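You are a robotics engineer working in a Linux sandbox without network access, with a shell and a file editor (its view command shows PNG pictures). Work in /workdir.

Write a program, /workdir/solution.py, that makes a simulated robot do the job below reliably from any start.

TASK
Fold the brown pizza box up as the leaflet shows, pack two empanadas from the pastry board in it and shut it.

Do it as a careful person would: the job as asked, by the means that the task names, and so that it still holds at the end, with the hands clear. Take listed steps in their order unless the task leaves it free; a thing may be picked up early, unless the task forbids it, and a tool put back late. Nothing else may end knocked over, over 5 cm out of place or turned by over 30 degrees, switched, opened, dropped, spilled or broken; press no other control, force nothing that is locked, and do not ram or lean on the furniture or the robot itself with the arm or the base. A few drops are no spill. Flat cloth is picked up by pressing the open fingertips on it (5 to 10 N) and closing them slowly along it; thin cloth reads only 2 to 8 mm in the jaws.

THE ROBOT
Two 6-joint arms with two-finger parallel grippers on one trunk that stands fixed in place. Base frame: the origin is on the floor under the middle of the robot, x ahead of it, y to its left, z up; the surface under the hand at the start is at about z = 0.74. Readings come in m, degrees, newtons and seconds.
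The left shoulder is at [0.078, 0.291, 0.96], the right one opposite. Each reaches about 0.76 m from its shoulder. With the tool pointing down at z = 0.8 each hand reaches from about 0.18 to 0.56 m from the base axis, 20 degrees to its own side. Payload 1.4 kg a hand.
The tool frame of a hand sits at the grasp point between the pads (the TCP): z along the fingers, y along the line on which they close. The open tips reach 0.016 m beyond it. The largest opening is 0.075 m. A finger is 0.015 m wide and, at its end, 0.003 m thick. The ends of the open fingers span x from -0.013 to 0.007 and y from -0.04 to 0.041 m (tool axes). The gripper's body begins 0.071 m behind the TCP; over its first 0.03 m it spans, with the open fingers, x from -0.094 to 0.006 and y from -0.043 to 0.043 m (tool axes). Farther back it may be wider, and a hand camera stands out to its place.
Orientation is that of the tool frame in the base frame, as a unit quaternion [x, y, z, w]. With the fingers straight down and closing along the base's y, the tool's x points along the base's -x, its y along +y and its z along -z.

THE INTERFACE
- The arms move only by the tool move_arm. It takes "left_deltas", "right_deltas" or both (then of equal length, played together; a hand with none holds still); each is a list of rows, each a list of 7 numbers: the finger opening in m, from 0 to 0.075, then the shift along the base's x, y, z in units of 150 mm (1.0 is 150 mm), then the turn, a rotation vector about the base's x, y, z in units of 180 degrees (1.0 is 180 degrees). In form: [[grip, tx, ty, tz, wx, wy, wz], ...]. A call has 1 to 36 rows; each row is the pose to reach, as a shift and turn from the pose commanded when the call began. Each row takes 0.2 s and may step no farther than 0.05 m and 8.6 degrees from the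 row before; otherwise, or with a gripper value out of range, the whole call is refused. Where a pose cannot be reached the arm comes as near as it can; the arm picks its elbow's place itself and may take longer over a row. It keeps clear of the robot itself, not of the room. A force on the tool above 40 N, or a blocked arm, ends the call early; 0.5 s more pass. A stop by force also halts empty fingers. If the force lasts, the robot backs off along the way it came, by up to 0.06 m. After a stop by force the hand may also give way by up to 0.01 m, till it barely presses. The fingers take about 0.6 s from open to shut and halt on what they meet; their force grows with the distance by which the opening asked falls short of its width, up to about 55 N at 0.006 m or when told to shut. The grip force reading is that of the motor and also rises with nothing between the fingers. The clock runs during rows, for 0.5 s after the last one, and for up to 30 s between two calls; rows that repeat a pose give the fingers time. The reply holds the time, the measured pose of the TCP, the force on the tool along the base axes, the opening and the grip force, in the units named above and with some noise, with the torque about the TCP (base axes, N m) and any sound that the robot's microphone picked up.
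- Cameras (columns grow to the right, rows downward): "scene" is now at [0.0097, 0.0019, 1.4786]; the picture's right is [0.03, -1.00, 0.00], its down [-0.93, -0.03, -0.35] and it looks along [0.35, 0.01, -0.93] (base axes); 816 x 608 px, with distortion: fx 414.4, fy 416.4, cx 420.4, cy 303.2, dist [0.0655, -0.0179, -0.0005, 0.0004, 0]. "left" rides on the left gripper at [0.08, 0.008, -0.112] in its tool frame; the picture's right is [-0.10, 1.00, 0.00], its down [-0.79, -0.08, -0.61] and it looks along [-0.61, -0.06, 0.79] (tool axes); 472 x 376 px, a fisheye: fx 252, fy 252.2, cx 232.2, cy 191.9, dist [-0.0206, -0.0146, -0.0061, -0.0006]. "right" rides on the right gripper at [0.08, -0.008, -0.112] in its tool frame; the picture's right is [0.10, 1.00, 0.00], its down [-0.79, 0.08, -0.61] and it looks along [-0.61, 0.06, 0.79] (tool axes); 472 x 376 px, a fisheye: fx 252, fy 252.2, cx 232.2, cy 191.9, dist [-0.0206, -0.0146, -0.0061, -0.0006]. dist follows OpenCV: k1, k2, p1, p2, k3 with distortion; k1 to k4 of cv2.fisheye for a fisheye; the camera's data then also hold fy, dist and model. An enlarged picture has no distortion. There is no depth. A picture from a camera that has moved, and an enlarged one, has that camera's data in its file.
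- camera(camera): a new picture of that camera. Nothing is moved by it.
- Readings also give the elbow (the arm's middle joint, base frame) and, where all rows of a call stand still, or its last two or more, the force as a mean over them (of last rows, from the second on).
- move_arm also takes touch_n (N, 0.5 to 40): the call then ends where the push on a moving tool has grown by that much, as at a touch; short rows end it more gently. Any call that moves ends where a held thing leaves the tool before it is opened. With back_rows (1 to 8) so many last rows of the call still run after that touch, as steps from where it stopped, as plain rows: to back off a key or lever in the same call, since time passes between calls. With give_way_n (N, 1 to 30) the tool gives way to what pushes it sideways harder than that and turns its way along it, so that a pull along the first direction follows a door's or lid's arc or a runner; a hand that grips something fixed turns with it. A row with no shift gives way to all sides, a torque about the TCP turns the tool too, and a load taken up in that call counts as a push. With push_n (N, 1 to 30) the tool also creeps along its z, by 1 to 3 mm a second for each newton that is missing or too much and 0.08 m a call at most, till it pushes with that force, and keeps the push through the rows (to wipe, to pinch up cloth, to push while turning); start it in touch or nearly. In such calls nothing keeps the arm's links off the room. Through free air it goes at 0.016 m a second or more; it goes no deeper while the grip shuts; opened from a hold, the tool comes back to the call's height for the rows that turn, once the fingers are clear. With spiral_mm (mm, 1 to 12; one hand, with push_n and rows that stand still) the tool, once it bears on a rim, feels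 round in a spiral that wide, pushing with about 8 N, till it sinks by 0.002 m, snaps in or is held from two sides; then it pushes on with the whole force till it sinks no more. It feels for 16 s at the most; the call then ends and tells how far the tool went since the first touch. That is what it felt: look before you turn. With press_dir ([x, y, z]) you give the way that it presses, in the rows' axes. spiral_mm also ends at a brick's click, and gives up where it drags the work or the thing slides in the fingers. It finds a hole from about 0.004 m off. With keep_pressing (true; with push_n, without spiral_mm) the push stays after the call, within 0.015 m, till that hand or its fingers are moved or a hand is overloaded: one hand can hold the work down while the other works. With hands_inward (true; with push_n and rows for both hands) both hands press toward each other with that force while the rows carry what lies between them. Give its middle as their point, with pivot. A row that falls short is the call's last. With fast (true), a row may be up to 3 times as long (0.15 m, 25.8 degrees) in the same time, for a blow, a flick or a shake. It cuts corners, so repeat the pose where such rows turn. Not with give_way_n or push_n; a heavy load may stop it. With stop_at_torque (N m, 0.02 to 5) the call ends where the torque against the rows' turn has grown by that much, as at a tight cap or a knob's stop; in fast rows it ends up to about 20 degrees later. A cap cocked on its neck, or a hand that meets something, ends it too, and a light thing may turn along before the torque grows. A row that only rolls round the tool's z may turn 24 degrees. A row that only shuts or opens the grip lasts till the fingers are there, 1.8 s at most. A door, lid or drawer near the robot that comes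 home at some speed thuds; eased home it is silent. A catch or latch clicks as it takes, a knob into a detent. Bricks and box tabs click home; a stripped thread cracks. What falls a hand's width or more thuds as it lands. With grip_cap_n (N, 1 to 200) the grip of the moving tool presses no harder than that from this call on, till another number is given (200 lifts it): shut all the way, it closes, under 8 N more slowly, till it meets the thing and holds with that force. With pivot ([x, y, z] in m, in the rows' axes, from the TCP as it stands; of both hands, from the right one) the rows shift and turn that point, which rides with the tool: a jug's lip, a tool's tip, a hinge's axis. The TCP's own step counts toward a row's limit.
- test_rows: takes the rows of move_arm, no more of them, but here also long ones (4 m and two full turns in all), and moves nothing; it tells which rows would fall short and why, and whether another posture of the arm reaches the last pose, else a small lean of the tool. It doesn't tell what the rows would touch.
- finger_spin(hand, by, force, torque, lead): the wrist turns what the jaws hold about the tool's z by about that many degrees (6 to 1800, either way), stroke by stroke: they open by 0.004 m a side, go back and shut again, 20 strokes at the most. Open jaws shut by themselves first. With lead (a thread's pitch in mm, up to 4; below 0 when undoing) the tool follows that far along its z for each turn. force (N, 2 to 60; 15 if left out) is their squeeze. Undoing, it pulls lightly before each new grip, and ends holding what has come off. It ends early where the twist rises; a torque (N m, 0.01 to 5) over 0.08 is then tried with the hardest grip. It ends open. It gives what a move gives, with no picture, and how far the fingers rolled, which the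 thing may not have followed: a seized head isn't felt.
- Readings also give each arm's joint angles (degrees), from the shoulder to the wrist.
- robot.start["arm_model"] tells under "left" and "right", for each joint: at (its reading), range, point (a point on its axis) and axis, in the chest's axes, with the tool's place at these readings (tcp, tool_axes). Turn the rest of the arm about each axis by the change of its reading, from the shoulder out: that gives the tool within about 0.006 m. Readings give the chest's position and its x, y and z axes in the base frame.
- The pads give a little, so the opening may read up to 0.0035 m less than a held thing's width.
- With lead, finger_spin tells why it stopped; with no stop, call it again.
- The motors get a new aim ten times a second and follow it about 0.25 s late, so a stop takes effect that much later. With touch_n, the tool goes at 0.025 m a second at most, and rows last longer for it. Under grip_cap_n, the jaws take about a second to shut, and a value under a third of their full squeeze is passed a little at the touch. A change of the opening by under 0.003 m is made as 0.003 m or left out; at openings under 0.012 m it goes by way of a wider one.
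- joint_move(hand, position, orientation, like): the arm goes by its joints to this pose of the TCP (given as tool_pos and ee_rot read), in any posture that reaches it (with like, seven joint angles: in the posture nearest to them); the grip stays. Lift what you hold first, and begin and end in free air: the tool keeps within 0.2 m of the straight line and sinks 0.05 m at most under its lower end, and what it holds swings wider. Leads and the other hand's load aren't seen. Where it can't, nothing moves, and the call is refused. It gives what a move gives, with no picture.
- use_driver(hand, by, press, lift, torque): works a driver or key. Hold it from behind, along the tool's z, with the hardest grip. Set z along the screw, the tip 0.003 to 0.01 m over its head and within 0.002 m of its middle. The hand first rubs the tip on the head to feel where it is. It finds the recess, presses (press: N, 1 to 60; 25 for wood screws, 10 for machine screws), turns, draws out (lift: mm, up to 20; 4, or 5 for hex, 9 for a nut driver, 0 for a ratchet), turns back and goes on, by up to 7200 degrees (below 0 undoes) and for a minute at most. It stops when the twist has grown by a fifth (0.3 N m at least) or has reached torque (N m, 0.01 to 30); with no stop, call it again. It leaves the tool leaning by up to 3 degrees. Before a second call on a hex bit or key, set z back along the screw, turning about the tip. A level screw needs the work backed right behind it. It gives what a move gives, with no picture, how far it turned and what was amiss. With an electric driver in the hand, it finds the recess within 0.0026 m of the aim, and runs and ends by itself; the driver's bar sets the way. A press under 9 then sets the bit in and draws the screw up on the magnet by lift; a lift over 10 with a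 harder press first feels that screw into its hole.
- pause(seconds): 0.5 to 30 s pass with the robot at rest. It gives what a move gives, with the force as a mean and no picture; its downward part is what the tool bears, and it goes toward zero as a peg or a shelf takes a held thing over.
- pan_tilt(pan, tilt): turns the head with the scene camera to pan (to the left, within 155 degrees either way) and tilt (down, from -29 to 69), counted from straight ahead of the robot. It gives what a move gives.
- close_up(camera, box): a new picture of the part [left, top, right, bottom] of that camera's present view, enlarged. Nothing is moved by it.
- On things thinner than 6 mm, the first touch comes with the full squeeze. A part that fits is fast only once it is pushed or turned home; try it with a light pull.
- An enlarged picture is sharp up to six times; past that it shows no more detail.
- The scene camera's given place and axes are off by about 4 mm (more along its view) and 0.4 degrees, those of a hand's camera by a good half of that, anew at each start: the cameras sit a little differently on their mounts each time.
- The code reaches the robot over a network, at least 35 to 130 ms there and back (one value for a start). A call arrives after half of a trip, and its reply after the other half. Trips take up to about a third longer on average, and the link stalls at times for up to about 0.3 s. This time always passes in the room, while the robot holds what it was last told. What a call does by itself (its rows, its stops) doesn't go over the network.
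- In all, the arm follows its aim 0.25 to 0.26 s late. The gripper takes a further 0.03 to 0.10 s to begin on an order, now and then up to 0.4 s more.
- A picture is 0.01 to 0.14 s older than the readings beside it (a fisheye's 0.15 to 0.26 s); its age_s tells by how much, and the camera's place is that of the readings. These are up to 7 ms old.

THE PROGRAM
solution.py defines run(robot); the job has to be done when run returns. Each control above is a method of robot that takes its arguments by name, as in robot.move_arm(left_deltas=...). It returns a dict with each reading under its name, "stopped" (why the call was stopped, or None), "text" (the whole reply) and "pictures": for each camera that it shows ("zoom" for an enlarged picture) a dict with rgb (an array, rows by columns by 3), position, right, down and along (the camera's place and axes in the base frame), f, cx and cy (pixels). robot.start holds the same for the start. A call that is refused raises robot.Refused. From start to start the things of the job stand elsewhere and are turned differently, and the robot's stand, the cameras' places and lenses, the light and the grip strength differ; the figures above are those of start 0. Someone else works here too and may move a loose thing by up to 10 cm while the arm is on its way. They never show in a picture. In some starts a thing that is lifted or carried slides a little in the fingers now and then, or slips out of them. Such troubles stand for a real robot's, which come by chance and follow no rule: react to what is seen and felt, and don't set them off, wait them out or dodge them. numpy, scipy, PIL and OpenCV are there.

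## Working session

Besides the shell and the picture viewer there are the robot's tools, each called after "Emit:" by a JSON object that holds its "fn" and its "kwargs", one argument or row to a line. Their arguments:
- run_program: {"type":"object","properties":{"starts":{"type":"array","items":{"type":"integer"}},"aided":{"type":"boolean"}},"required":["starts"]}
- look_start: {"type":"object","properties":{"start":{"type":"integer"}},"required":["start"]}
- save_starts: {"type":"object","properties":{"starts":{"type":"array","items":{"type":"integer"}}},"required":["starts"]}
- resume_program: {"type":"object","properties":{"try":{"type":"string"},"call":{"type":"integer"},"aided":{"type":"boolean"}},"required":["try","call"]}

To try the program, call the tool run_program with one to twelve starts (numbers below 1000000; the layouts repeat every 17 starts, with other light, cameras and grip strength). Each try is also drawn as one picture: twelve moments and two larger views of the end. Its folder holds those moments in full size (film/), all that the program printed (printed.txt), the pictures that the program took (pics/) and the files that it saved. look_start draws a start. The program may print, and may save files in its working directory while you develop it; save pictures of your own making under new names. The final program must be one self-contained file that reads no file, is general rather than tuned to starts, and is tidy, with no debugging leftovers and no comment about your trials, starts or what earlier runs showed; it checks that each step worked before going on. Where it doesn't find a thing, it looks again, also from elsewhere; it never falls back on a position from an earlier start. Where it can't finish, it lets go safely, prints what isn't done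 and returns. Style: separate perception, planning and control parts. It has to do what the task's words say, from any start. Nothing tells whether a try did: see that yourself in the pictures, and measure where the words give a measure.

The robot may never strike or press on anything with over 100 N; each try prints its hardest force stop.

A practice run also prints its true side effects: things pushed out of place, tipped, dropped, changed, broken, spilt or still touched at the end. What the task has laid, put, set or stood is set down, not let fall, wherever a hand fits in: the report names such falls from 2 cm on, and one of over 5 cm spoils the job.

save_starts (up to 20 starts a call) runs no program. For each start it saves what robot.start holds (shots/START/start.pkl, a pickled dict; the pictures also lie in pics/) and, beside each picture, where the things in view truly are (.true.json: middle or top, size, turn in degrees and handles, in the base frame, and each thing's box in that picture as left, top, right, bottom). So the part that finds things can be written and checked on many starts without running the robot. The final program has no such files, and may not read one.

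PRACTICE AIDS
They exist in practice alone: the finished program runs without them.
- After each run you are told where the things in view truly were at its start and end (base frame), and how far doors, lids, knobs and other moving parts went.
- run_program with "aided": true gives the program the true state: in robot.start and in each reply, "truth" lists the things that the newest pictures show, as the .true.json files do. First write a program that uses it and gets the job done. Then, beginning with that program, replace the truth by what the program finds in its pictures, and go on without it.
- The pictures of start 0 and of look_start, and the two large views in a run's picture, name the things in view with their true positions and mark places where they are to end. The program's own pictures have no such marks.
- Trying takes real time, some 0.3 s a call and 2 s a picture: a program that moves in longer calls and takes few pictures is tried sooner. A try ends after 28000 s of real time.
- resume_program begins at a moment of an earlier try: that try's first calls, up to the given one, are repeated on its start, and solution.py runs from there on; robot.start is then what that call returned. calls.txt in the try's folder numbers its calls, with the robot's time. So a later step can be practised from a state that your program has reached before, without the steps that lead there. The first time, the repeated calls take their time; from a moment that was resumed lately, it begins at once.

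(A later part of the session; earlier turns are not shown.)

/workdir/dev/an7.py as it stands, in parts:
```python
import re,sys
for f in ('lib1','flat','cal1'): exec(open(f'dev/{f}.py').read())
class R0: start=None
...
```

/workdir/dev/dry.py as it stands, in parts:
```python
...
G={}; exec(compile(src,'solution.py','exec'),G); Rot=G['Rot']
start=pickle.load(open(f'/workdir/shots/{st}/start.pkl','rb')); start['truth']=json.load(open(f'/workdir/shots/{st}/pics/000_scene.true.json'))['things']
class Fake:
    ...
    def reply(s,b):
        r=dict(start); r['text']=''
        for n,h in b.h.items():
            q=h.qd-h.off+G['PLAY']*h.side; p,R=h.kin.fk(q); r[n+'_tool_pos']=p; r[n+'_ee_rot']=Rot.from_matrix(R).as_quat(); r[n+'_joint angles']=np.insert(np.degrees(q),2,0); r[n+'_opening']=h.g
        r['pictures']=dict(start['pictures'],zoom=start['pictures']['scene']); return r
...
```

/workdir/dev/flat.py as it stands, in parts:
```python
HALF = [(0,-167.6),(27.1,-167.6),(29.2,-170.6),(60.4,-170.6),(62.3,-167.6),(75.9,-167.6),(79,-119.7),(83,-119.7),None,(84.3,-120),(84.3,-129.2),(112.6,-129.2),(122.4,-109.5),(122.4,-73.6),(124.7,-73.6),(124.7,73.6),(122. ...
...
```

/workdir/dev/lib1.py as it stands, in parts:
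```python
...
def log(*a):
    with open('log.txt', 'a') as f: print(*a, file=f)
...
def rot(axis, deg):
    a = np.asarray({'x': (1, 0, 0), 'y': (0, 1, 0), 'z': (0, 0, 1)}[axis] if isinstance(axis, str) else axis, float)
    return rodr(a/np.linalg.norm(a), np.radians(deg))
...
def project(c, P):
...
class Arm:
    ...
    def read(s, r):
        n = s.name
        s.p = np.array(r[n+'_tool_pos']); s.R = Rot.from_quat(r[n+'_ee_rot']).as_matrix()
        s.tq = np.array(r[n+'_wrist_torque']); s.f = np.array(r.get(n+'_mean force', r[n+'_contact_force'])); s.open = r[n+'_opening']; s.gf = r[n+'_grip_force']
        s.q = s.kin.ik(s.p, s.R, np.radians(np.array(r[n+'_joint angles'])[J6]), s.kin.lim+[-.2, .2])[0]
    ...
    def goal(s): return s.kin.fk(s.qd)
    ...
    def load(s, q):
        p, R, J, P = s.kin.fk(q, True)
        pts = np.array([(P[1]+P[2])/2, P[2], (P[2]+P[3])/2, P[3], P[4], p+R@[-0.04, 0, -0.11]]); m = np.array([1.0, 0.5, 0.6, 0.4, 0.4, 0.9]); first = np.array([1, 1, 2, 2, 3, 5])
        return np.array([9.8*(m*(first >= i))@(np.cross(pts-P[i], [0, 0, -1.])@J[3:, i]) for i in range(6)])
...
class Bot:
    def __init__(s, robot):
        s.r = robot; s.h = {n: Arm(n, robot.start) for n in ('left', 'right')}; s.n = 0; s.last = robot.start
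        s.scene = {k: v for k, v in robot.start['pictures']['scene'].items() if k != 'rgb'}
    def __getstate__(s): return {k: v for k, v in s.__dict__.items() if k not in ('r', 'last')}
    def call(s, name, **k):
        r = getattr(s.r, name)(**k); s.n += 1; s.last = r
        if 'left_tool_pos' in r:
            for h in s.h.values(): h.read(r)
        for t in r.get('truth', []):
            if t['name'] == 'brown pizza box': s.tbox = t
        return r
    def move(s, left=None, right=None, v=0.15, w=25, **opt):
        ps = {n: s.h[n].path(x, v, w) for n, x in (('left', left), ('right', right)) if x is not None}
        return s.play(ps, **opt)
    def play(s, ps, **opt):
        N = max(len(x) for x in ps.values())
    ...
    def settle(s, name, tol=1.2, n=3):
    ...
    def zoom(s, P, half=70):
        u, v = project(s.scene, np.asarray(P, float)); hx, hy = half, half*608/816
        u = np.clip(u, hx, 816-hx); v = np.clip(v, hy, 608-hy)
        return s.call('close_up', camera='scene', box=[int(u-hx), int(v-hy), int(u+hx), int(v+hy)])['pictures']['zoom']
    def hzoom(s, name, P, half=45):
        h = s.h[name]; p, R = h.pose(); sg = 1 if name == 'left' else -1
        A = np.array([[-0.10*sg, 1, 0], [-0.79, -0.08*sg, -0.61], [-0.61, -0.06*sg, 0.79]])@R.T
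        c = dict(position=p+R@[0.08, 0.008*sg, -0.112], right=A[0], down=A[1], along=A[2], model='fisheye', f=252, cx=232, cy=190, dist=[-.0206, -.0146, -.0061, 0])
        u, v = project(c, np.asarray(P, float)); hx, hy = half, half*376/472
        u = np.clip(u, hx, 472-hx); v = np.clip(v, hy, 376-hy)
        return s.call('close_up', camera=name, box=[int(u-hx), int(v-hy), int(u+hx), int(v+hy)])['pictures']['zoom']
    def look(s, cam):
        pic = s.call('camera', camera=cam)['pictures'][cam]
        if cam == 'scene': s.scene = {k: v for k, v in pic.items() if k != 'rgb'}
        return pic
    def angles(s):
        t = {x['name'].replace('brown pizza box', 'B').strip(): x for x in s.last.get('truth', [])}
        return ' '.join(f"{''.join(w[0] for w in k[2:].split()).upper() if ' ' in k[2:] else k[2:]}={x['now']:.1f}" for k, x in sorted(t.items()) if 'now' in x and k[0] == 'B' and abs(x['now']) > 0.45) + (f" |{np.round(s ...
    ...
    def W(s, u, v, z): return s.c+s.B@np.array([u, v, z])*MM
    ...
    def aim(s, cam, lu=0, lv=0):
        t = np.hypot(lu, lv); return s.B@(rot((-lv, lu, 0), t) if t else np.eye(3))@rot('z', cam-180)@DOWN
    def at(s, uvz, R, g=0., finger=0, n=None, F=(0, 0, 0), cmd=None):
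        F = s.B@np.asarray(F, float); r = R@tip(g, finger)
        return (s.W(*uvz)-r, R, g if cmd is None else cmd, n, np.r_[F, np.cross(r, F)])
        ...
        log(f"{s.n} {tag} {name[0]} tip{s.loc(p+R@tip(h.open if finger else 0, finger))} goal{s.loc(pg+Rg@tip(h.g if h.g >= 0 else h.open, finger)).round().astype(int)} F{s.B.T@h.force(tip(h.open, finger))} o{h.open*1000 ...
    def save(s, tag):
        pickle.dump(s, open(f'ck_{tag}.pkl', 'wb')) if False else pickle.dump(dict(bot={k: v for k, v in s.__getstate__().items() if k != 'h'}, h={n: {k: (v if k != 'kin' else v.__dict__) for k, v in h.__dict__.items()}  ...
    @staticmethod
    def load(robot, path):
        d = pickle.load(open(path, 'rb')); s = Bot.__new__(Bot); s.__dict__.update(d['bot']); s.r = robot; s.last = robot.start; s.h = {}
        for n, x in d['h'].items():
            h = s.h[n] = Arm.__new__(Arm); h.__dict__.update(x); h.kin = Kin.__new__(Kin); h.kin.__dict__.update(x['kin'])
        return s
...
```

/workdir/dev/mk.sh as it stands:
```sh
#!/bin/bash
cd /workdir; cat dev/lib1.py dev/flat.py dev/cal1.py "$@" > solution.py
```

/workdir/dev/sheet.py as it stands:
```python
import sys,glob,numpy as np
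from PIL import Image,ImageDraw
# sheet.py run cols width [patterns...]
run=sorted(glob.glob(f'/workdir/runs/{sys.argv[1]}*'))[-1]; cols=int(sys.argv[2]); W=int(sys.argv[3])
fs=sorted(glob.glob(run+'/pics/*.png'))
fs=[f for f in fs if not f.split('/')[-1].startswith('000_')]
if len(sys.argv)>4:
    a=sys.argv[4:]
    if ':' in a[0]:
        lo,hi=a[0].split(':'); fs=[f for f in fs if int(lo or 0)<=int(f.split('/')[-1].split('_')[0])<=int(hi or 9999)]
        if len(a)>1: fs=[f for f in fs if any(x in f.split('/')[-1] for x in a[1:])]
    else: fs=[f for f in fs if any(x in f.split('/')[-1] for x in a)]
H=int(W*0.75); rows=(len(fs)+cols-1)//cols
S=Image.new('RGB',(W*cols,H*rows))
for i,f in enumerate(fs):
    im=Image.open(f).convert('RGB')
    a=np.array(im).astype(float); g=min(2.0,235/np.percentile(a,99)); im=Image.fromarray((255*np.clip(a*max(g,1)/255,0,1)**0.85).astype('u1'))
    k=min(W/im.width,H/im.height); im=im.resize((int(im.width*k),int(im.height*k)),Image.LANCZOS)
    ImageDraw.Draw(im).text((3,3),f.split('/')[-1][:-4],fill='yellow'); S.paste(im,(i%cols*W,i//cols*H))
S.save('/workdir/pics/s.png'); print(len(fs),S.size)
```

View /workdir/pics/s.png

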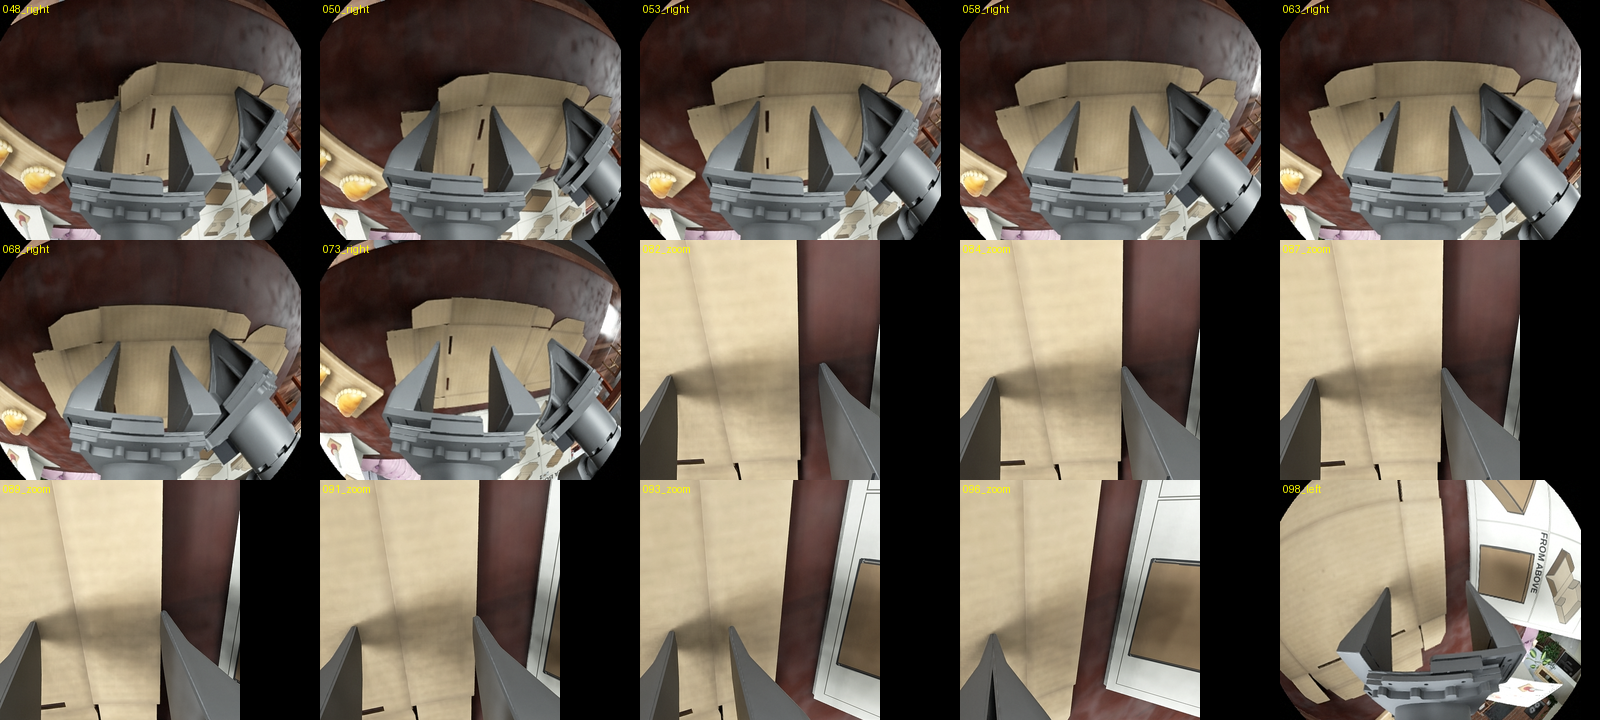

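```bash
cd /workdir
sed -n '20,27p;$p' runs/017_start16/calls.txt | cut -c1-150; wc -l runs/017_start16/calls.txt
```

```text
20 48.1 s move_arm
21 49.2 s move_arm
22 49.4 s camera
23 53.5 s move_arm
24 58.0 s move_arm
25 59.1 s move_arm
26 60.2 s move_arm
27 61.3 s move_arm
78 142.4 s pause
78 runs/017_start16/calls.txt
```

```bash
cd /workdir; python3 - <<'EOF'
s=open('dev/lib1.py').read()
s=s.replace("""    def call(s, name, **k):
""","""    def call(s, name, **k):
        k.pop('_', None)
""")
s=s.replace("""        return s.play(ps, **opt)
""","""        r = s.play(ps, **opt); s.save(str(s.n), False); return r
""")
s=s.replace("def save(s, tag):","def save(s, tag, say=True):").replace("; log('CHECKPOINT', tag, 'call', s.n)","\n        if say: log('CHECKPOINT', tag, 'call', s.n)")
open('dev/lib1.py','w').write(s)
EOF
cat > dev/e12.py <<'EOF'
def run(robot):
    b=Bot.load(robot,'/workdir/runs/009_start16/ck_cal.pkl')
    R0=b.aim(90,0,0); fB=1 if (b.B.T@R0[:,1])[0]>0 else -1
    def tilt(t): return b.B@rot('y',-t)@b.B.T@R0
    def rep(t): b.rep(t+'A','left',-fB); b.rep(t+'B','left',fB)
    def sync(): b.look('left'); b.c=np.r_[b.tbox['centre'][:2],TABLE]
    v=-10; F=(0,0,-25)
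    for phs in ((5,10),(6,12,20,30,40)):
        a=26; g=0.075
        b.move(left=[b.at((81.5-a,v,30),tilt(-2.5),g,-fB),b.at((81.5-a,v,10),tilt(-2.5),g,-fB)]); b.settle('left')
        b.move(left=[b.at((81.5-a,v,3),tilt(-2.5),g,-fB,3),b.at((81.5-a,v,3),tilt(-2.5),g,-fB,4,F)])
        b.move(left=[b.at((81.5-a+2,v,3),tilt(-2.5),0.067,-fB,1,F,-1),(None,None,None,6)],grip_cap_n=18); b.hzoom('left',b.W(120,v,0),40); rep('shut')
        a=np.clip(b.h['left'].open*1000-43.2,12,26)
        for ph in phs:
            x=a+43.2*np.cos(np.radians(ph)); zz=43.2*np.sin(np.radians(ph)); g=np.hypot(x,zz)*MM
            b.move(left=[b.at((81.5-a,v,3),tilt(np.degrees(np.arctan2(zz-3,x))),g,-fB,3,F,-1)]); b.hzoom('left',b.W(120,v,zz),40); b.rep(f'{ph}B','left',fB)
        b.move(left=[(None,None,0.075,3),b.at((81.5-a-3,v,12),b.h['left'].goal()[1],0.075,-fB,4)]); sync(); b.rep(f'rel','left',-fB)
    b.move(left=[b.at((60,v,70),R0,0.075,-fB)])
    RH=b.aim(150,0,20)
    R=b.aim(180,0,-12); fB=1 if (b.B.T@R[:,1])[1]<0 else -1; g=0.03; u=-98
    b.move(left=[b.at((-98,70,70),RH),b.at((-98,70,10),RH)],right=[b.at((u,-132,80),R,g,fB),b.at((u,-132,8),R,g,fB)])
    b.settle('right')
    b.move(left=[b.at((-98,70,3),RH,n=2),b.at((-98,70,3),RH,n=3,F=(0,0,-15))],right=[b.at((u,-132,0),R,g,fB,3),b.at((u,-132,0),R,g,fB,2,(0,0,-1.5))],v=0.03)
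    b.move(right=[b.at((u,-127,1),R,g,fB,3,(0,6,-2)),b.at((u,-127,1),R,g,fB,3,(0,6,0))]+[b.at((u,-73.5-53.5*c,1+53.5*s),R,g,fB,2,(0,5*c+2*s,-5*s+2*c)) for c,s in ((np.cos(p),np.sin(p)) for p in np.radians([10,20,30,45]))]); b.rep('push','right',fB)
    b.move(right=[b.at((u,-135,38),R,g,fB),b.at((u,-135,6),R,0.06,fB)],v=0.08); b.rep('back','right',fB); g=0.06
    last=(-125,6)
    for v,z in ((-100,24),(-75,28),(-57,28),(-45,24),(-35,14)):
        b.move(right=[b.at((u,*last),R,g,fB),b.at((u,v,z),R,g,fB,F=(0,1.5,0))],v=0.06); b.rep('push','right',fB)
        last=(v-28,min(z,18) if v>-90 else 12)
        b.move(right=[b.at((u,v-20,z+4 if v>-60 else z),R,g,fB),b.at((u,*last),R,g,fB)],v=0.06); b.look('right'); b.rep('back','right',fB)
    b.move(left=[b.at((-98,70,70),RH)],right=[b.at((u,-120,100),R,g,fB)]); b.call('pause',seconds=20); b.look('right'); b.rep('up','right',fB)
EOF
dev/mk.sh dev/e12.py; sed -i "s/r\['text'\]=''/r['text']=''; r['truth']=start['truth']/" dev/dry.py; python3 dev/dry.py 16 2>&1 | tail -1
```

```text
dry ok 49 calls 60 s
```

Emit:
{"fn": "resume_program", "kwargs": {
  "try": "runs/009_start16",
  "call": 23,
  "aided": true
}}

```text
start 16: the program ran to its end; ended at 150 s after 56 calls; force stops 0; side effects: none; picture: runs/018_start16/film.png
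truly, at the start (base frame, m): brown pizza box middle [0.387, 0.152, 0.741], turned -6.0 degrees; empanada middle [0.333, -0.188, 0.769], turned 117.0 degrees; brown pizza box inside top [0.387, 0.153, 0.743], turned -6.0 degrees; empanada middle [0.41, -0.136, 0.769], turned 129.0 degrees; pastry board middle [0.372, -0.162, 0.747], turned 124.0 degrees; brown pizza box left side middle [0.285, 0.163, 0.741], turned to 0.0 degrees (shut 90.0, open 0.0); brown pizza box left front ear middle [0.274, 0.063, 0.741], turned to -0.0 degrees (shut 90.0, open 0.0); brown pizza box front wall middle [0.377, 0.054, 0.741], turned to -0.0 degrees (shut 90.0, open 0.0); brown pizza box wall top middle [0.374, 0.029, 0.741], turned to -0.0 degrees (shut 90.0, open 0.0); brown pizza box inner wall middle [0.372, 0.005, 0.741], turned to 0.0 degrees (shut 90.0, open 0.0); brown pizza box left back ear middle [0.295, 0.26, 0.741], turned to 0.0 degrees (shut 90.0, open 0.0); brown pizza box back wall middle [0.398, 0.249, 0.741], turned to -0.0 degrees (shut 90.0, open 0.0); brown pizza box right side middle [0.49, 0.141, 0.741], turned to 0.0 degrees (shut 90.0, open 0.0); brown pizza box right front ear middle [0.479, 0.041, 0.741], turned to -0.0 degrees (shut 90.0, open 0.0); brown pizza box right back ear middle [0.5, 0.238, 0.741], turned to 0.0 degrees (shut 90.0, open 0.0); brown pizza box left lid wing middle [0.315, 0.354, 0.741], turned to 0.0 degrees (shut 90.0, open 0.0)
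truly, at the end (base frame, m): brown pizza box middle [0.387, 0.152, 0.742], turned -6.0 degrees; empanada middle [0.333, -0.188, 0.769], turned 117.0 degrees; brown pizza box inside top [0.387, 0.154, 0.743], turned -6.0 degrees; empanada middle [0.41, -0.136, 0.769], turned 129.0 degrees; brown pizza box left back ear middle [0.295, 0.261, 0.742], turned to 0.1 degrees (shut 90.0, open 0.0); brown pizza box left front ear middle [0.276, 0.09, 0.769], turned to 87.6 degrees (shut 90.0, open 0.0); brown pizza box left side middle [0.284, 0.164, 0.742], turned to -0.0 degrees (shut 90.0, open 0.0); brown pizza box back wall middle [0.398, 0.25, 0.741], turned to 0.0 degrees (shut 90.0, open 0.0); brown pizza box left lid wing middle [0.315, 0.356, 0.742], turned to 0.0 degrees (shut 90.0, open 0.0); brown pizza box front wall middle [0.376, 0.055, 0.742], turned to -0.0 degrees (shut 90.0, open 0.0); brown pizza box wall top middle [0.373, 0.03, 0.742], turned to -0.0 degrees (shut 90.0, open 0.0); brown pizza box inner wall middle [0.37, 0.006, 0.742], turned to -0.0 degrees (shut 90.0, open 0.0); brown pizza box lid middle [0.408, 0.342, 0.741], turned to 0.0 degrees (shut 90.0, open 0.0); brown pizza box right back ear middle [0.499, 0.238, 0.745], turned to 0.0 degrees (shut 90.0, open 0.0); brown pizza box right side middle [0.489, 0.141, 0.745], turned to 8.5 degrees (shut 90.0, open 0.0); brown pizza box right front ear middle [0.478, 0.041, 0.745], turned to 0.0 degrees (shut 90.0, open 0.0)
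truly, parts that move: brown pizza box left side turns from 90 (shut) to 0 (open) degrees: 0 at the start, 0 to 0 on the way, -0 at the end; brown pizza box left front ear turns from 90 (shut) to 0 (open) degrees: -0 at the start, -0 to 167.2 on the way, 87.6 at the end; brown pizza box front wall turns from 90 (shut) to 0 (open) degrees: -0 at the start, -0 to -0 on the way, -0 at the end; brown pizza box wall top turns from 90 (shut) to 0 (open) degrees: -0 at the start, -0 to -0 on the way, -0 at the end; brown pizza box inner wall turns from 90 (shut) to 0 (open) degrees: 0 at the start, 0 to 0 on the way, -0 at the end; brown pizza box left back ear turns from 90 (shut) to 0 (open) degrees: 0 at the start, 0 to 0.1 on the way, 0.1 at the end; brown pizza box back wall turns from 90 (shut) to 0 (open) degrees: -0 at the start, -0 to -0 on the way, 0 at the end; brown pizza box right side turns from 90 (shut) to 0 (open) degrees: 0 at the start, 0 to 19.8 on the way, 8.5 at the end
```

```bash
cd /workdir; cat runs/018*/log.txt | cut -c1-150;  python3 dev/sheet.py 018 6 260
```

```text
30 shutA l tip[ 58.6 -10.9   1. ] goal[ 59 -10   3] F[ -0.2  -0.1 -24.1] o65/15  |[ 2 -1  1]-6,0
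30 shutB l tip[123.3 -12.4  -1.5] goal[123 -10   0] F[  5.9   0.7 -23.9] o65/15  |[ 2 -1  1]-6,0
32 5B l tip[122.9 -12.6   1.1] goal[124 -10   4] F[  6.1   1.  -23.7] o64/14 RS=4.0 |[ 2 -1  1]-6,0
34 10B l tip[122.4 -12.3   5.1] goal[124 -10   8] F[  5.9   1.1 -23.6] o64/15 RS=9.6 |[ 2 -1  1]-6,0
36 rel l tip[55.9 -9.7 11.2] goal[55 -9 12] F[-0.5 -0.2  0.5] o75/0  |[0 0 2]-6,0
43 shutA l tip[59.7 -8.9  0.8] goal[ 59 -10   3] F[  0.   -0.2 -24.1] o64/15  |[2 0 1]-6,0
43 shutB l tip[123.2  -9.9  -2.1] goal[123 -10   0] F[  6.    0.5 -23.7] o64/15  |[2 0 1]-6,0
45 6B l tip[122.8  -9.6   2. ] goal[125 -10   5] F[  5.7   0.8 -23.6] o64/14 RS=5.8 |[2 0 1]-6,0
47 12B l tip[122.   -9.3   6.1] goal[124 -10   9] F[  5.9   0.9 -23.5] o63/14 RS=11.4 |[2 0 1]-6,0
49 20B l tip[119.9  -9.3  12.1] goal[123 -10  15] F[  5.9   1.1 -23.5] o62/15 RS=19.8 |[2 0 1]-6,0
51 30B l tip[107.6  -8.8  14.4] goal[114 -10  20] F[  4.6   1.  -22.8] o49/0 RS=8.5 |[ 1 -1  1]-6,0
53 40B l tip[83.1 -8.   8.3] goal[ 99 -10  21] F[  4.    1.2 -22.8] o24/0 RS=8.5 |[ 3 -1  1]-6,0
55 rel l tip[58.3 -8.   8.3] goal[ 61 -11  12] F[-0.3 -0.4  1.5] o75/0 RS=8.5 |[0 0 2]-7,0
60 push r tip[ -93.6 -113.3   37.2] goal[ -98 -111   39] F[-0.4  4.8 -1.7] o30/2 LFE=37.4 RS=8.5 |[0 0 1]-6,0
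61 back r tip[ -96.1 -137.5    4.8] goal[ -98 -135    6] F[-0.4  0.   0.5] o59/0 LFE=13.6 RS=8.5 |[0 0 2]-6,0
62 push r tip[ -95.8 -111.1   23.8] goal[ -98 -100   24] F[-0.7  3.2 -1. ] o59/1 LFE=40.5 RS=8.5 |[0 0 2]-7,0
64 back r tip[-101.8 -131.8    6.7] goal[ -98 -128   12] F[ 0.5 -0.2  2.3] o59/0 LFE=17.1 RS=8.5 |[0 0 2]-7,0
65 push r tip[-96.7 -81.1  28.8] goal[-98 -75  28] F[-0.8  2.9 -0.8] o59/0 LFE=74.7 RS=8.5 |[0 0 2]-6,0
67 back r tip[ -99.8 -104.6   18.6] goal[ -98 -103   18] F[ 0.   0.3 -0.3] o59/1 LFE=47.3 RS=8.5 |[0 0 2]-6,0
68 push r tip[-93.1 -54.7  26.9] goal[-98 -57  28] F[-0.5  1.1  0.6] o59/0 LFE=126.8 RS=8.5 |[0 0 2]-6,0
70 back r tip[-99.2 -85.   19. ] goal[-98 -85  18] F[ 0.   0.1 -0.3] o59/0 LFE=68.0 RS=8.5 |[0 0 2]-6,0
71 push r tip[-93.5 -41.3  25.4] goal[-98 -45  24] F[-0.6  1.1 -0.1] o59/0 LFE=145.7 RS=8.5 |[0 0 2]-6,0
73 back r tip[-100.4  -75.7   17.9] goal[-98 -73  18] F[ 0.3  0.3 -0.2] o59/0 LFE=80.2 RS=8.5 |[0 0 2]-6,0
74 push r tip[-95.2 -35.1  12.5] goal[-98 -35  14] F[-0.2  0.9  0.7] o59/0 LFE=167.2 RS=8.5 |[1 0 2]-6,0
76 back r tip[-98.9 -61.6  16.2] goal[-98 -63  14] F[ 0.1  0.  -0.7] o59/0 LFE=133.0 RS=8.5 |[1 0 2]-6,0
79 up r tip[ -98.  -119.4   98.7] goal[ -98 -120  100] F[ 0.2 -0.2  0.5] o59/0 LFE=87.6 RS=8.5 |[1 0 2]-6,0
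17 (1560, 585)
```

View /workdir/pics/s.png

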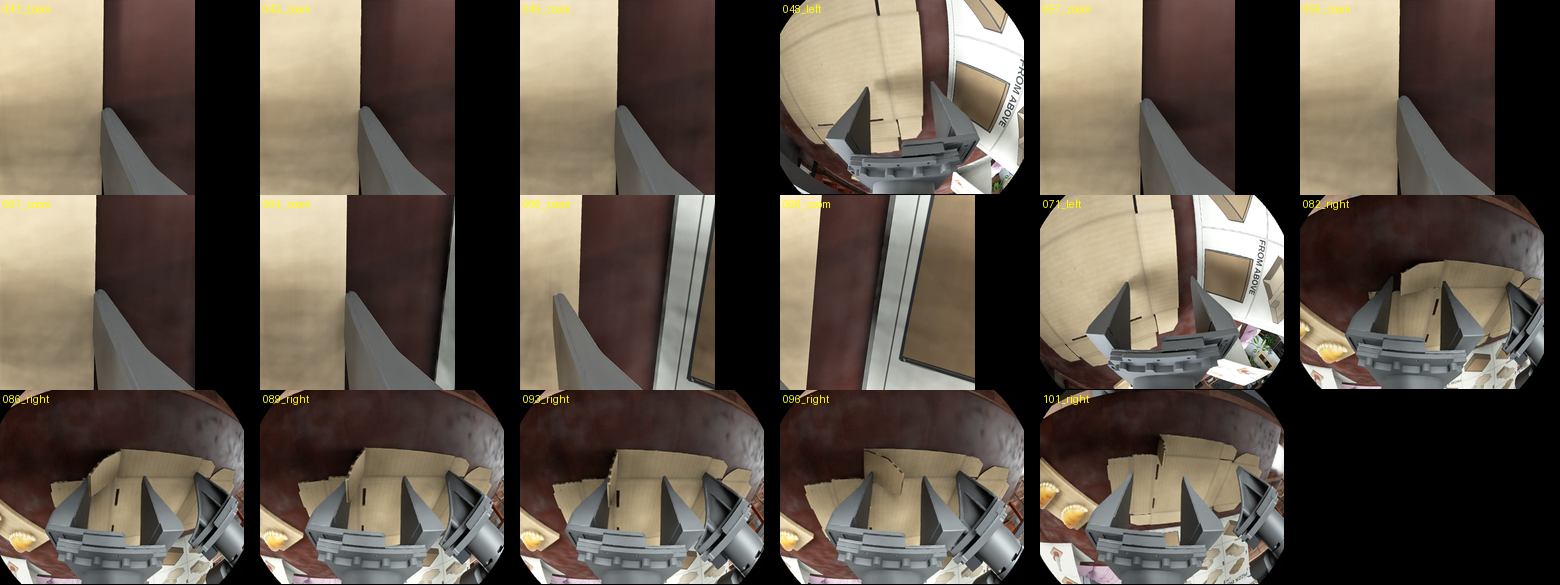

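```bash
cd /workdir
cat > dev/top.py <<'EOF'
import json
for f in ('lib1','flat'): exec(open(f'dev/{f}.py').read())
from PIL import Image
tiles=[]; k=300
for st in range(17):
    s=pickle.load(open(f'shots/{st}/start.pkl','rb')); T={}
    for c in ('left','right','scene'):
        for t in json.load(open(f'shots/{st}/pics/000_{c}.true.json'))['things']: T[t['name']]=t
    X,Y=np.meshgrid(0.85-np.arange(int(0.85*k))/k,0.65-np.arange(int(1.05*k))/k,indexing='ij'); P=np.stack([X,Y,0*X+.74],-1)
    pic=s['pictures']['scene']; u,v=project(pic,P); im=cv2.remap(pic['rgb'],u.astype('f'),v.astype('f'),cv2.INTER_LINEAR); im=(255*(im/255.)**0.65).astype('u1')
    px=lambda p:(int((0.65-p[1])*k),int((0.85-p[0])*k))
    t=T['brown pizza box']; B=rot('z',t['yaw']); H=[p for p in HALF if p]; O=[np.array(t['centre'])+B@[a*sg/1000,b/1000,0] for sg,L in ((1,H),(-1,H[::-1])) for a,b in L]
    cv2.polylines(im,[np.array([px(p) for p in O])],True,(0,255,0))
    out=f'{st} box {t["centre"][:2]} {t["yaw"]}'
    for n in ('leaflet','pastry board'):
        if n in T:
            l=T[n]; L=rot('z',l['yaw']); C=[np.array(l['centre'])+L@[a*l['size'][0]/2,b*l['size'][1]/2,0] for a,b in ((1,1),(1,-1),(-1,-1),(-1,1))]
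            cv2.polylines(im,[np.array([px(p) for p in C])],True,(0,255,255)); out+=f' {n[:4]} {(B.T@(np.array(l["centre"])-t["centre"])*1000)[:2].round()} {l["yaw"]-t["yaw"]:.0f}'
    for y in (.3,-.3): cv2.circle(im,px((.06,y)),int(.57*k),(255,255,0))
    cv2.putText(im,str(st),(3,18),0,0.6,(255,255,255),2); tiles.append(im); print(out)
print(T.keys(), T.get('leaflet'))
while len(tiles)%5: tiles.append(tiles[0]*0)
Image.fromarray(np.vstack([np.hstack(tiles[i:i+5]) for i in range(0,len(tiles),5)])).save('pics/s.png')
EOF
python3 dev/top.py | cut -c1-400
```

```text
0 box [0.261, 0.141] -39.0 past [ 242. -183.] -87
1 box [0.357, 0.154] 29.0
2 box [0.512, -0.047] 29.0 past [-208. -191.] -181
3 box [0.393, 0.173] -12.0
4 box [0.274, 0.017] -13.0 past [  90. -296.] -98
5 box [0.465, 0.065] -13.0 past [ 187. -243.] -67
6 box [0.473, 0.114] -34.0
7 box [0.488, 0.172] 32.0 past [-241. -249.] 76
8 box [0.459, 0.096] -12.0 past [ 132. -300.] -87
9 box [0.426, 0.262] 5.0
10 box [0.322, 0.086] 1.0 past [ -25. -283.] 101
11 box [0.399, 0.126] 29.0
12 box [0.333, 0.183] -6.0 past [  69. -374.] 36
13 box [0.474, 0.149] 20.0 past [-163. -274.] -86
14 box [0.478, 0.168] -5.0
15 box [0.442, 0.24] 3.0
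16 box [0.387, 0.152] -6.0 past [  18. -314.] 130
dict_keys(['brown pizza box', 'empanada', 'brown pizza box inside', 'pastry board', 'brown pizza box left side', 'brown pizza box left front ear', 'brown pizza box front wall', 'brown pizza box wall top', 'brown pizza box inner wall', 'brown pizza box left back ear', 'brown pizza box back wall', 'brown pizza box right side', 'brown pizza box right front ear', 'brown pizza box right back ear', 'bro
```

View /workdir/pics/s.png

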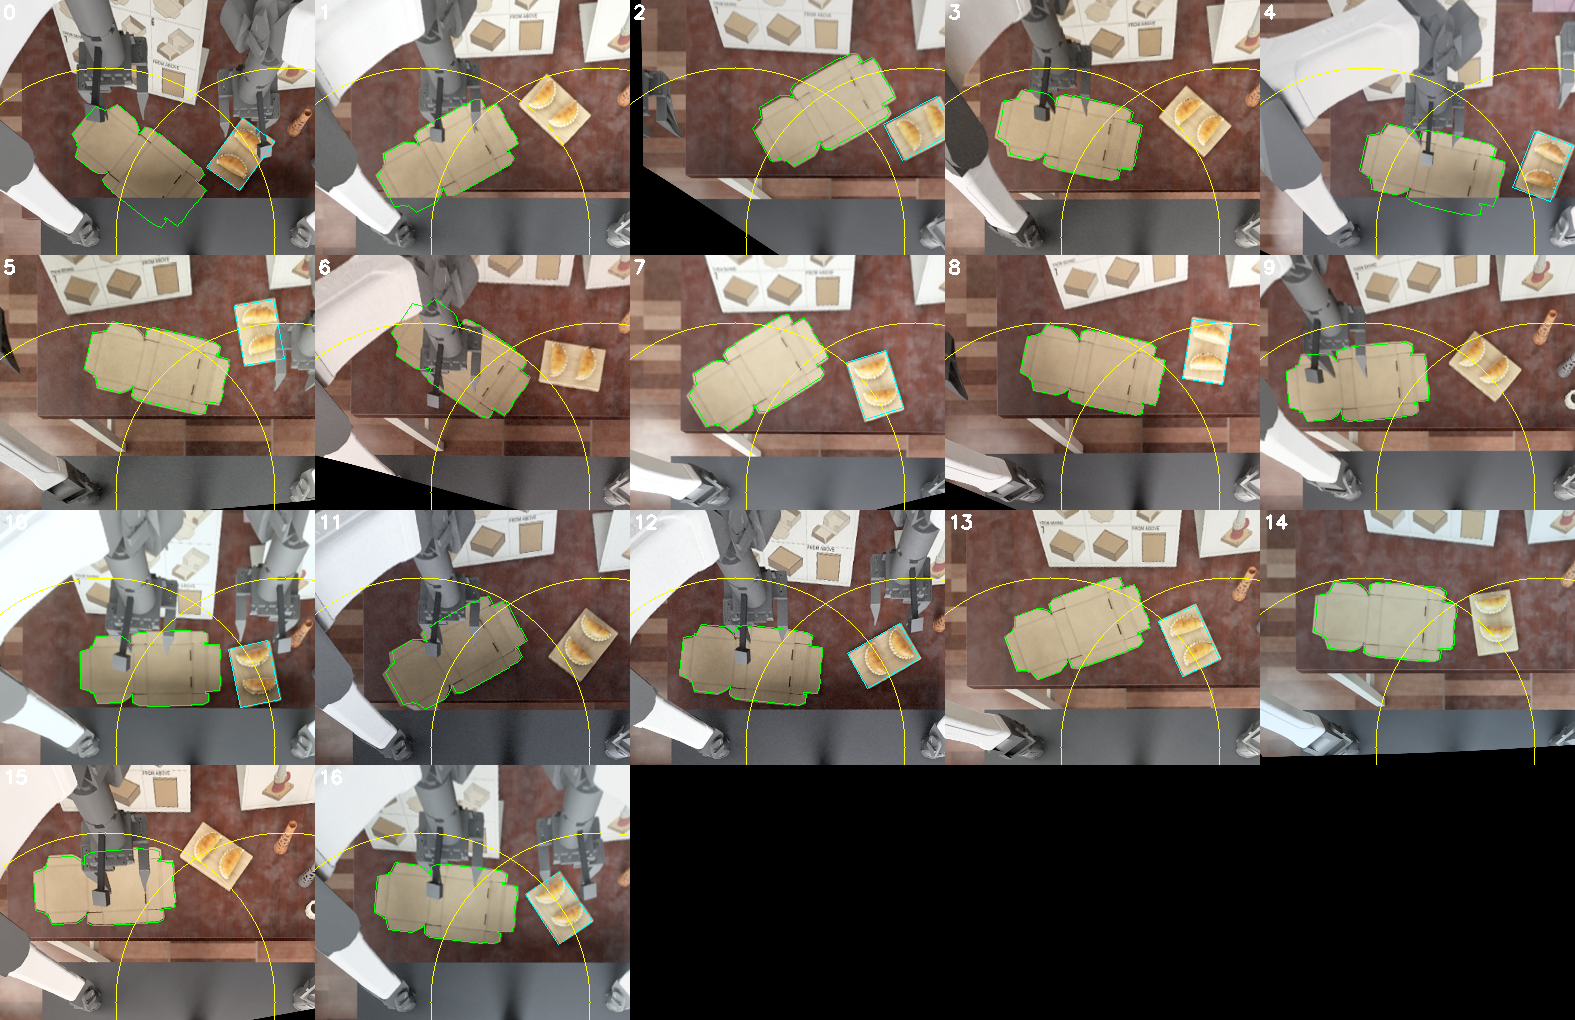

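```bash
cd /workdir
cat > dev/prim.py <<'EOF'
def sync(b,cam='scene'):
    if cam=='scene': pic=b.zoom(b.W(0,40,20),95)
    else: pic=b.look(cam)
    T={t['name']:t for t in b.last['truth']}; t=b.tbox
    ax=[np.array(T[k]['pivot']) for k in ('brown pizza box front wall','brown pizza box back wall') if k in T]
    b.c=np.r_[t['centre'][:2],TABLE]; b.B=rot('z',t['yaw'])
    if len(ax)==2: d=ax[1]-ax[0]; b.B=rot('z',(t['yaw']+np.degrees(np.arctan2(-d[0],d[1])))/2)
    log(b.n,'sync',b.c*1000,t['yaw'],b.angles()); return pic
def side_of(b,R,n): return 1 if R[:,1]@(b.B@np.r_[n[0],n[1],0])>0 else -1
def press(b,uv,R,N,z=3,top=70):
    return [b.at((*uv,top),R),b.at((*uv,z+8),R),b.at((*uv,z),R,n=2),b.at((*uv,z),R,n=3,F=(0,0,-N))]
def rise(b,name,dz=70):
    p,R=b.h[name].goal(); return [(p,R,None,2),(p+[0,0,dz*MM],R)]
def cs(d): return np.cos(np.radians(d)),np.sin(np.radians(d))
class Flap:
    def __init__(s,b,name,c,n,L,R,g=0.045): s.b,s.name,s.c,s.n,s.L,s.R,s.g=b,name,np.array(c,float),np.array(n,float),L,R,g; s.f=side_of(b,R,n)
    def at(s,x,z,n=None,F=(0,0)): return s.b.at((*(s.c+s.n*x),z),s.R,s.g,s.f,n,(*(s.n*F[0]),F[1]))
    def arc(s,ph,r,radial,tang,n=2,dz=0):
        c,k=cs(ph); return s.at(r*c,1.5+r*k+dz,n,(-radial*c-tang*k,-radial*k+tang*c))
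    def go(s,tag,wps,**k): s.b.move(**{s.name:wps},**k); s.b.rep(tag,s.name,s.f)
    def near(s): return [s.at(s.L+4,70),s.at(s.L+4,8)]
    def lift(s,push=8,T=1.5,phs=(8,16,26,36,46)):
        L=s.L; s.b.settle(s.name)
        s.go('lift',[s.at(L+4,0,3),s.at(L+4,0,2,(0,-1.5)),s.at(L,0.5,3,(-push,-2.5)),s.at(L,0.5,3,(-push,0))]+[s.arc(p,L,push,T) for p in phs])
        s.go('back',[s.arc(phs[-1]-10,L,0,0,2),s.at(L+8,0.6*L,2),s.at(L+8,3,3)])
    def fold(s,T=4,last=172):
        L=s.L; r=0.72*L
        s.go('under',[s.at(L,3,2,(-1,0)),s.at(L*.97,3,2,(-4,0)),s.arc(30,L,3,1.5,2,-9),s.arc(48,L,2,2.5,2,-10),s.arc(65,r*.95,0,T*.6,3),s.arc(90,r*.9,0,T*.7,3)])
        s.go('over',[s.arc(115,r,0,T*.85,3),s.arc(140,r,0,T,3),s.arc(160,r,0,T*1.3,2,2),s.arc(last,r,0,T*2.2,2,2),(None,None,None,2)])
    def leave(s):
        L=s.L; s.go('leave',[s.arc(150,.72*L,0,1,2),s.arc(110,.72*L,0,0,3),s.at(12,.8*L,3),s.at(14,L+30)])
EOF
cat > dev/e13.py <<'EOF'
def run(robot):
    b=Bot.load(robot,'/workdir/runs/009_start16/ck_cal.pkl')
    RH=b.aim(180,-10,-32)
    for k,sg in enumerate((-1,1)):
        f=Flap(b,'left',(81.5*sg,45),(sg,0),43.2,b.aim(90,12*sg,5))
        b.move(left=f.near(),right=press(b,(-10,-50),RH,22) if k==0 else None); b.rep('hold','right')
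        f.lift(); b.look('left'); b.rep('l','left'); f.fold(); b.look('left'); b.rep('f','left'); f.leave(); sync(b,'left')
    b.move(left=[b.at((0,150,150),b.aim(90))]); sync(b)
EOF
sed -i 's#dev/cal1.py#dev/cal1.py dev/prim.py#' dev/mk.sh; dev/mk.sh dev/e13.py; python3 dev/dry.py 16 2>&1 | tail -1
```

```text
dry ok 20 calls 44 s
```

Emit:
{"fn": "resume_program", "kwargs": {
  "try": "runs/009_start16",
  "call": 23,
  "aided": true
}}

```text
start 16: the program crashed; ended at 79 s after 11 calls; force stops 0; side effects: empanada box is still touched; picture: runs/019_start16/film.png
truly, at the start (base frame, m): brown pizza box middle [0.387, 0.152, 0.741], turned -6.0 degrees; empanada middle [0.333, -0.188, 0.769], turned 117.0 degrees; brown pizza box inside top [0.387, 0.153, 0.743], turned -6.0 degrees; empanada middle [0.41, -0.136, 0.769], turned 129.0 degrees; pastry board middle [0.372, -0.162, 0.747], turned 124.0 degrees; brown pizza box left side middle [0.285, 0.163, 0.741], turned to 0.0 degrees (shut 90.0, open 0.0); brown pizza box left front ear middle [0.274, 0.063, 0.741], turned to -0.0 degrees (shut 90.0, open 0.0); brown pizza box front wall middle [0.377, 0.054, 0.741], turned to -0.0 degrees (shut 90.0, open 0.0); brown pizza box wall top middle [0.374, 0.029, 0.741], turned to -0.0 degrees (shut 90.0, open 0.0); brown pizza box inner wall middle [0.372, 0.005, 0.741], turned to 0.0 degrees (shut 90.0, open 0.0); brown pizza box left back ear middle [0.295, 0.26, 0.741], turned to 0.0 degrees (shut 90.0, open 0.0); brown pizza box back wall middle [0.398, 0.249, 0.741], turned to -0.0 degrees (shut 90.0, open 0.0); brown pizza box right side middle [0.49, 0.141, 0.741], turned to 0.0 degrees (shut 90.0, open 0.0); brown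 pizza box right front ear middle [0.479, 0.041, 0.741], turned to -0.0 degrees (shut 90.0, open 0.0); brown pizza box right back ear middle [0.5, 0.238, 0.741], turned to 0.0 degrees (shut 90.0, open 0.0); brown pizza box left lid wing middle [0.315, 0.354, 0.741], turned to 0.0 degrees (shut 90.0, open 0.0)
truly, at the end (base frame, m): brown pizza box middle [0.389, 0.151, 0.741], turned -7.0 degrees; empanada middle [0.333, -0.188, 0.769], turned 117.0 degrees; brown pizza box inside top [0.39, 0.153, 0.743], turned -7.0 degrees; empanada middle [0.41, -0.136, 0.769], turned 129.0 degrees; brown pizza box front wall middle [0.377, 0.054, 0.742], turned to 0.0 degrees (shut 90.0, open 0.0); brown pizza box wall top middle [0.374, 0.029, 0.742], turned to -0.0 degrees (shut 90.0, open 0.0); brown pizza box inner wall middle [0.371, 0.005, 0.742], turned to -0.0 degrees (shut 90.0, open 0.0); brown pizza box left front ear middle [0.275, 0.064, 0.742], turned to 0.0 degrees (shut 90.0, open 0.0); brown pizza box left side middle [0.287, 0.164, 0.742], turned to 0.2 degrees (shut 90.0, open 0.0); brown pizza box left back ear middle [0.299, 0.261, 0.742], turned to 0.0 degrees (shut 90.0, open 0.0); brown pizza box right front ear middle [0.479, 0.039, 0.742], turned to 0.0 degrees (shut 90.0, open 0.0); brown pizza box right side middle [0.492, 0.139, 0.742], turned to 0.0 degrees (shut 90.0, open 0.0); brown pizza box back wall middle [0.401, 0.249, 0.741], turned to 0.0 degrees (shut 90.0, open 0.0); brown pizza box left lid wing middle [0.321, 0.355, 0.742], turned to 0.0 degrees (shut 90.0, open 0.0); brown pizza box lid middle [0.413, 0.341, 0.742], turned to -0.0 degrees (shut 90.0, open 0.0); brown pizza box right back ear middle [0.504, 0.236, 0.742], turned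 to 0.0 degrees (shut 90.0, open 0.0)
truly, parts that move: brown pizza box left side turns from 90 (shut) to 0 (open) degrees: 0 at the start, 0 to 0.2 on the way, 0.2 at the end; brown pizza box left front ear turns from 90 (shut) to 0 (open) degrees: -0 at the start, -0 to -0 on the way, 0 at the end; brown pizza box front wall turns from 90 (shut) to 0 (open) degrees: -0 at the start, -0 to -0 on the way, 0 at the end; brown pizza box wall top turns from 90 (shut) to 0 (open) degrees: -0 at the start, -0 to -0 on the way, -0 at the end; brown pizza box inner wall turns from 90 (shut) to 0 (open) degrees: 0 at the start, 0 to 0 on the way, -0 at the end; brown pizza box left back ear turns from 90 (shut) to 0 (open) degrees: 0 at the start, 0 to 0 on the way, 0 at the end; brown pizza box back wall turns from 90 (shut) to 0 (open) degrees: -0 at the start, -0 to -0 on the way, 0 at the end; brown pizza box right side turns from 90 (shut) to 0 (open) degrees: 0 at the start, 0 to 0 on the way, 0 at the end
Traceback (most recent call last):
  File "solution.py", line 317, in run
    b.move(left=f.near(),right=press(b,(-10,-50),RH,22) if k==0 else None); b.rep('hold','right')
    ~~~~~~^^^^^^^^^^^^^^^^^^^^^^^^^^^^^^^^^^^^^^^^^^^^^^^^^^^^^^^^^^^^^^^^
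  File "solution.py", line 123, in move
    ps = {n: s.h[n].path(x, v, w) for n, x in (('left', left), ('right', right)) if x is not None}
             ~~~~~~~~~~~^^^^^^^^^
  File "solution.py", line 87, in path
    q = s.solve(p+(p1-p)*t, rexp(rv*t)@R, q); out.append((q, g+(g1-g)*t if g1 > -0.5 and g > -0.5 else g1, W+(W1-W)*t))
  File "solution.py", line 75, in solve
    if not ok: raise Unreachable(f'{s.name} {p*1000} {np.degrees(q)}')
               ^^^^^^^^^^^^^^^^^^^^^^^^^^^^^^^^^^^^^^^^^^^^^^^^^^^^^^^
<run_path>.Unreachable: left [503.5 180.2 830.6] [ 17.9  65.5  38.2  85.5  82.9 -79.8]
```

```bash
cd /workdir; cat runs/019*/log.txt | cut -c1-150;  python3 dev/sheet.py 019 4 360
```

```text
24 hold r tip[-16.4 -57.5  -7.7] goal[-10 -50   3] F[ -0.2  -1.2 -19.6] o0/42  |[0 0 1]-6,0
27 lift l tip[-64.5  31.   44.1] goal[-112   45   33] F[-0.8  0.3  1.6] o45/0  |[ 2 -1  1]-7,0
28 back l tip[-133.8   46.8    3.7] goal[-133   45    3] F[ 0.5 -0.2 -2.1] o45/0  |[ 2 -1  1]-7,0
29 l l tip[-111.9   47.1    8.3] goal[-111   45    8] F[ 0.7 -0.2 -2. ] o45/0  |[ 2 -1  1]-7,0
30 under l tip[-56.3  38.2  37.2] goal[-82  45  29] F[ 0.4  0.3 -0.6] o45/0  |[ 2 -1  1]-7,0
31 over l tip[-53.1  42.7   3.2] goal[-51  45   8] F[ 0.4  0.2 -4.3] o45/0  |[ 2 -1  1]-7,0
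32 f l tip[-31.1  42.7   7.6] goal[-29  45  12] F[ 0.8  0.3 -4.3] o45/0  |[ 2 -1  1]-7,0
33 leave l tip[-94.9  46.4  73. ] goal[-96  45  73] F[-0.3 -0.2  0.6] o45/0  |[ 2 -1  1]-7,0
34 sync [389. 151. 740.] -7.0  |[0 0 1]-7,0
3 (1440, 270)
```

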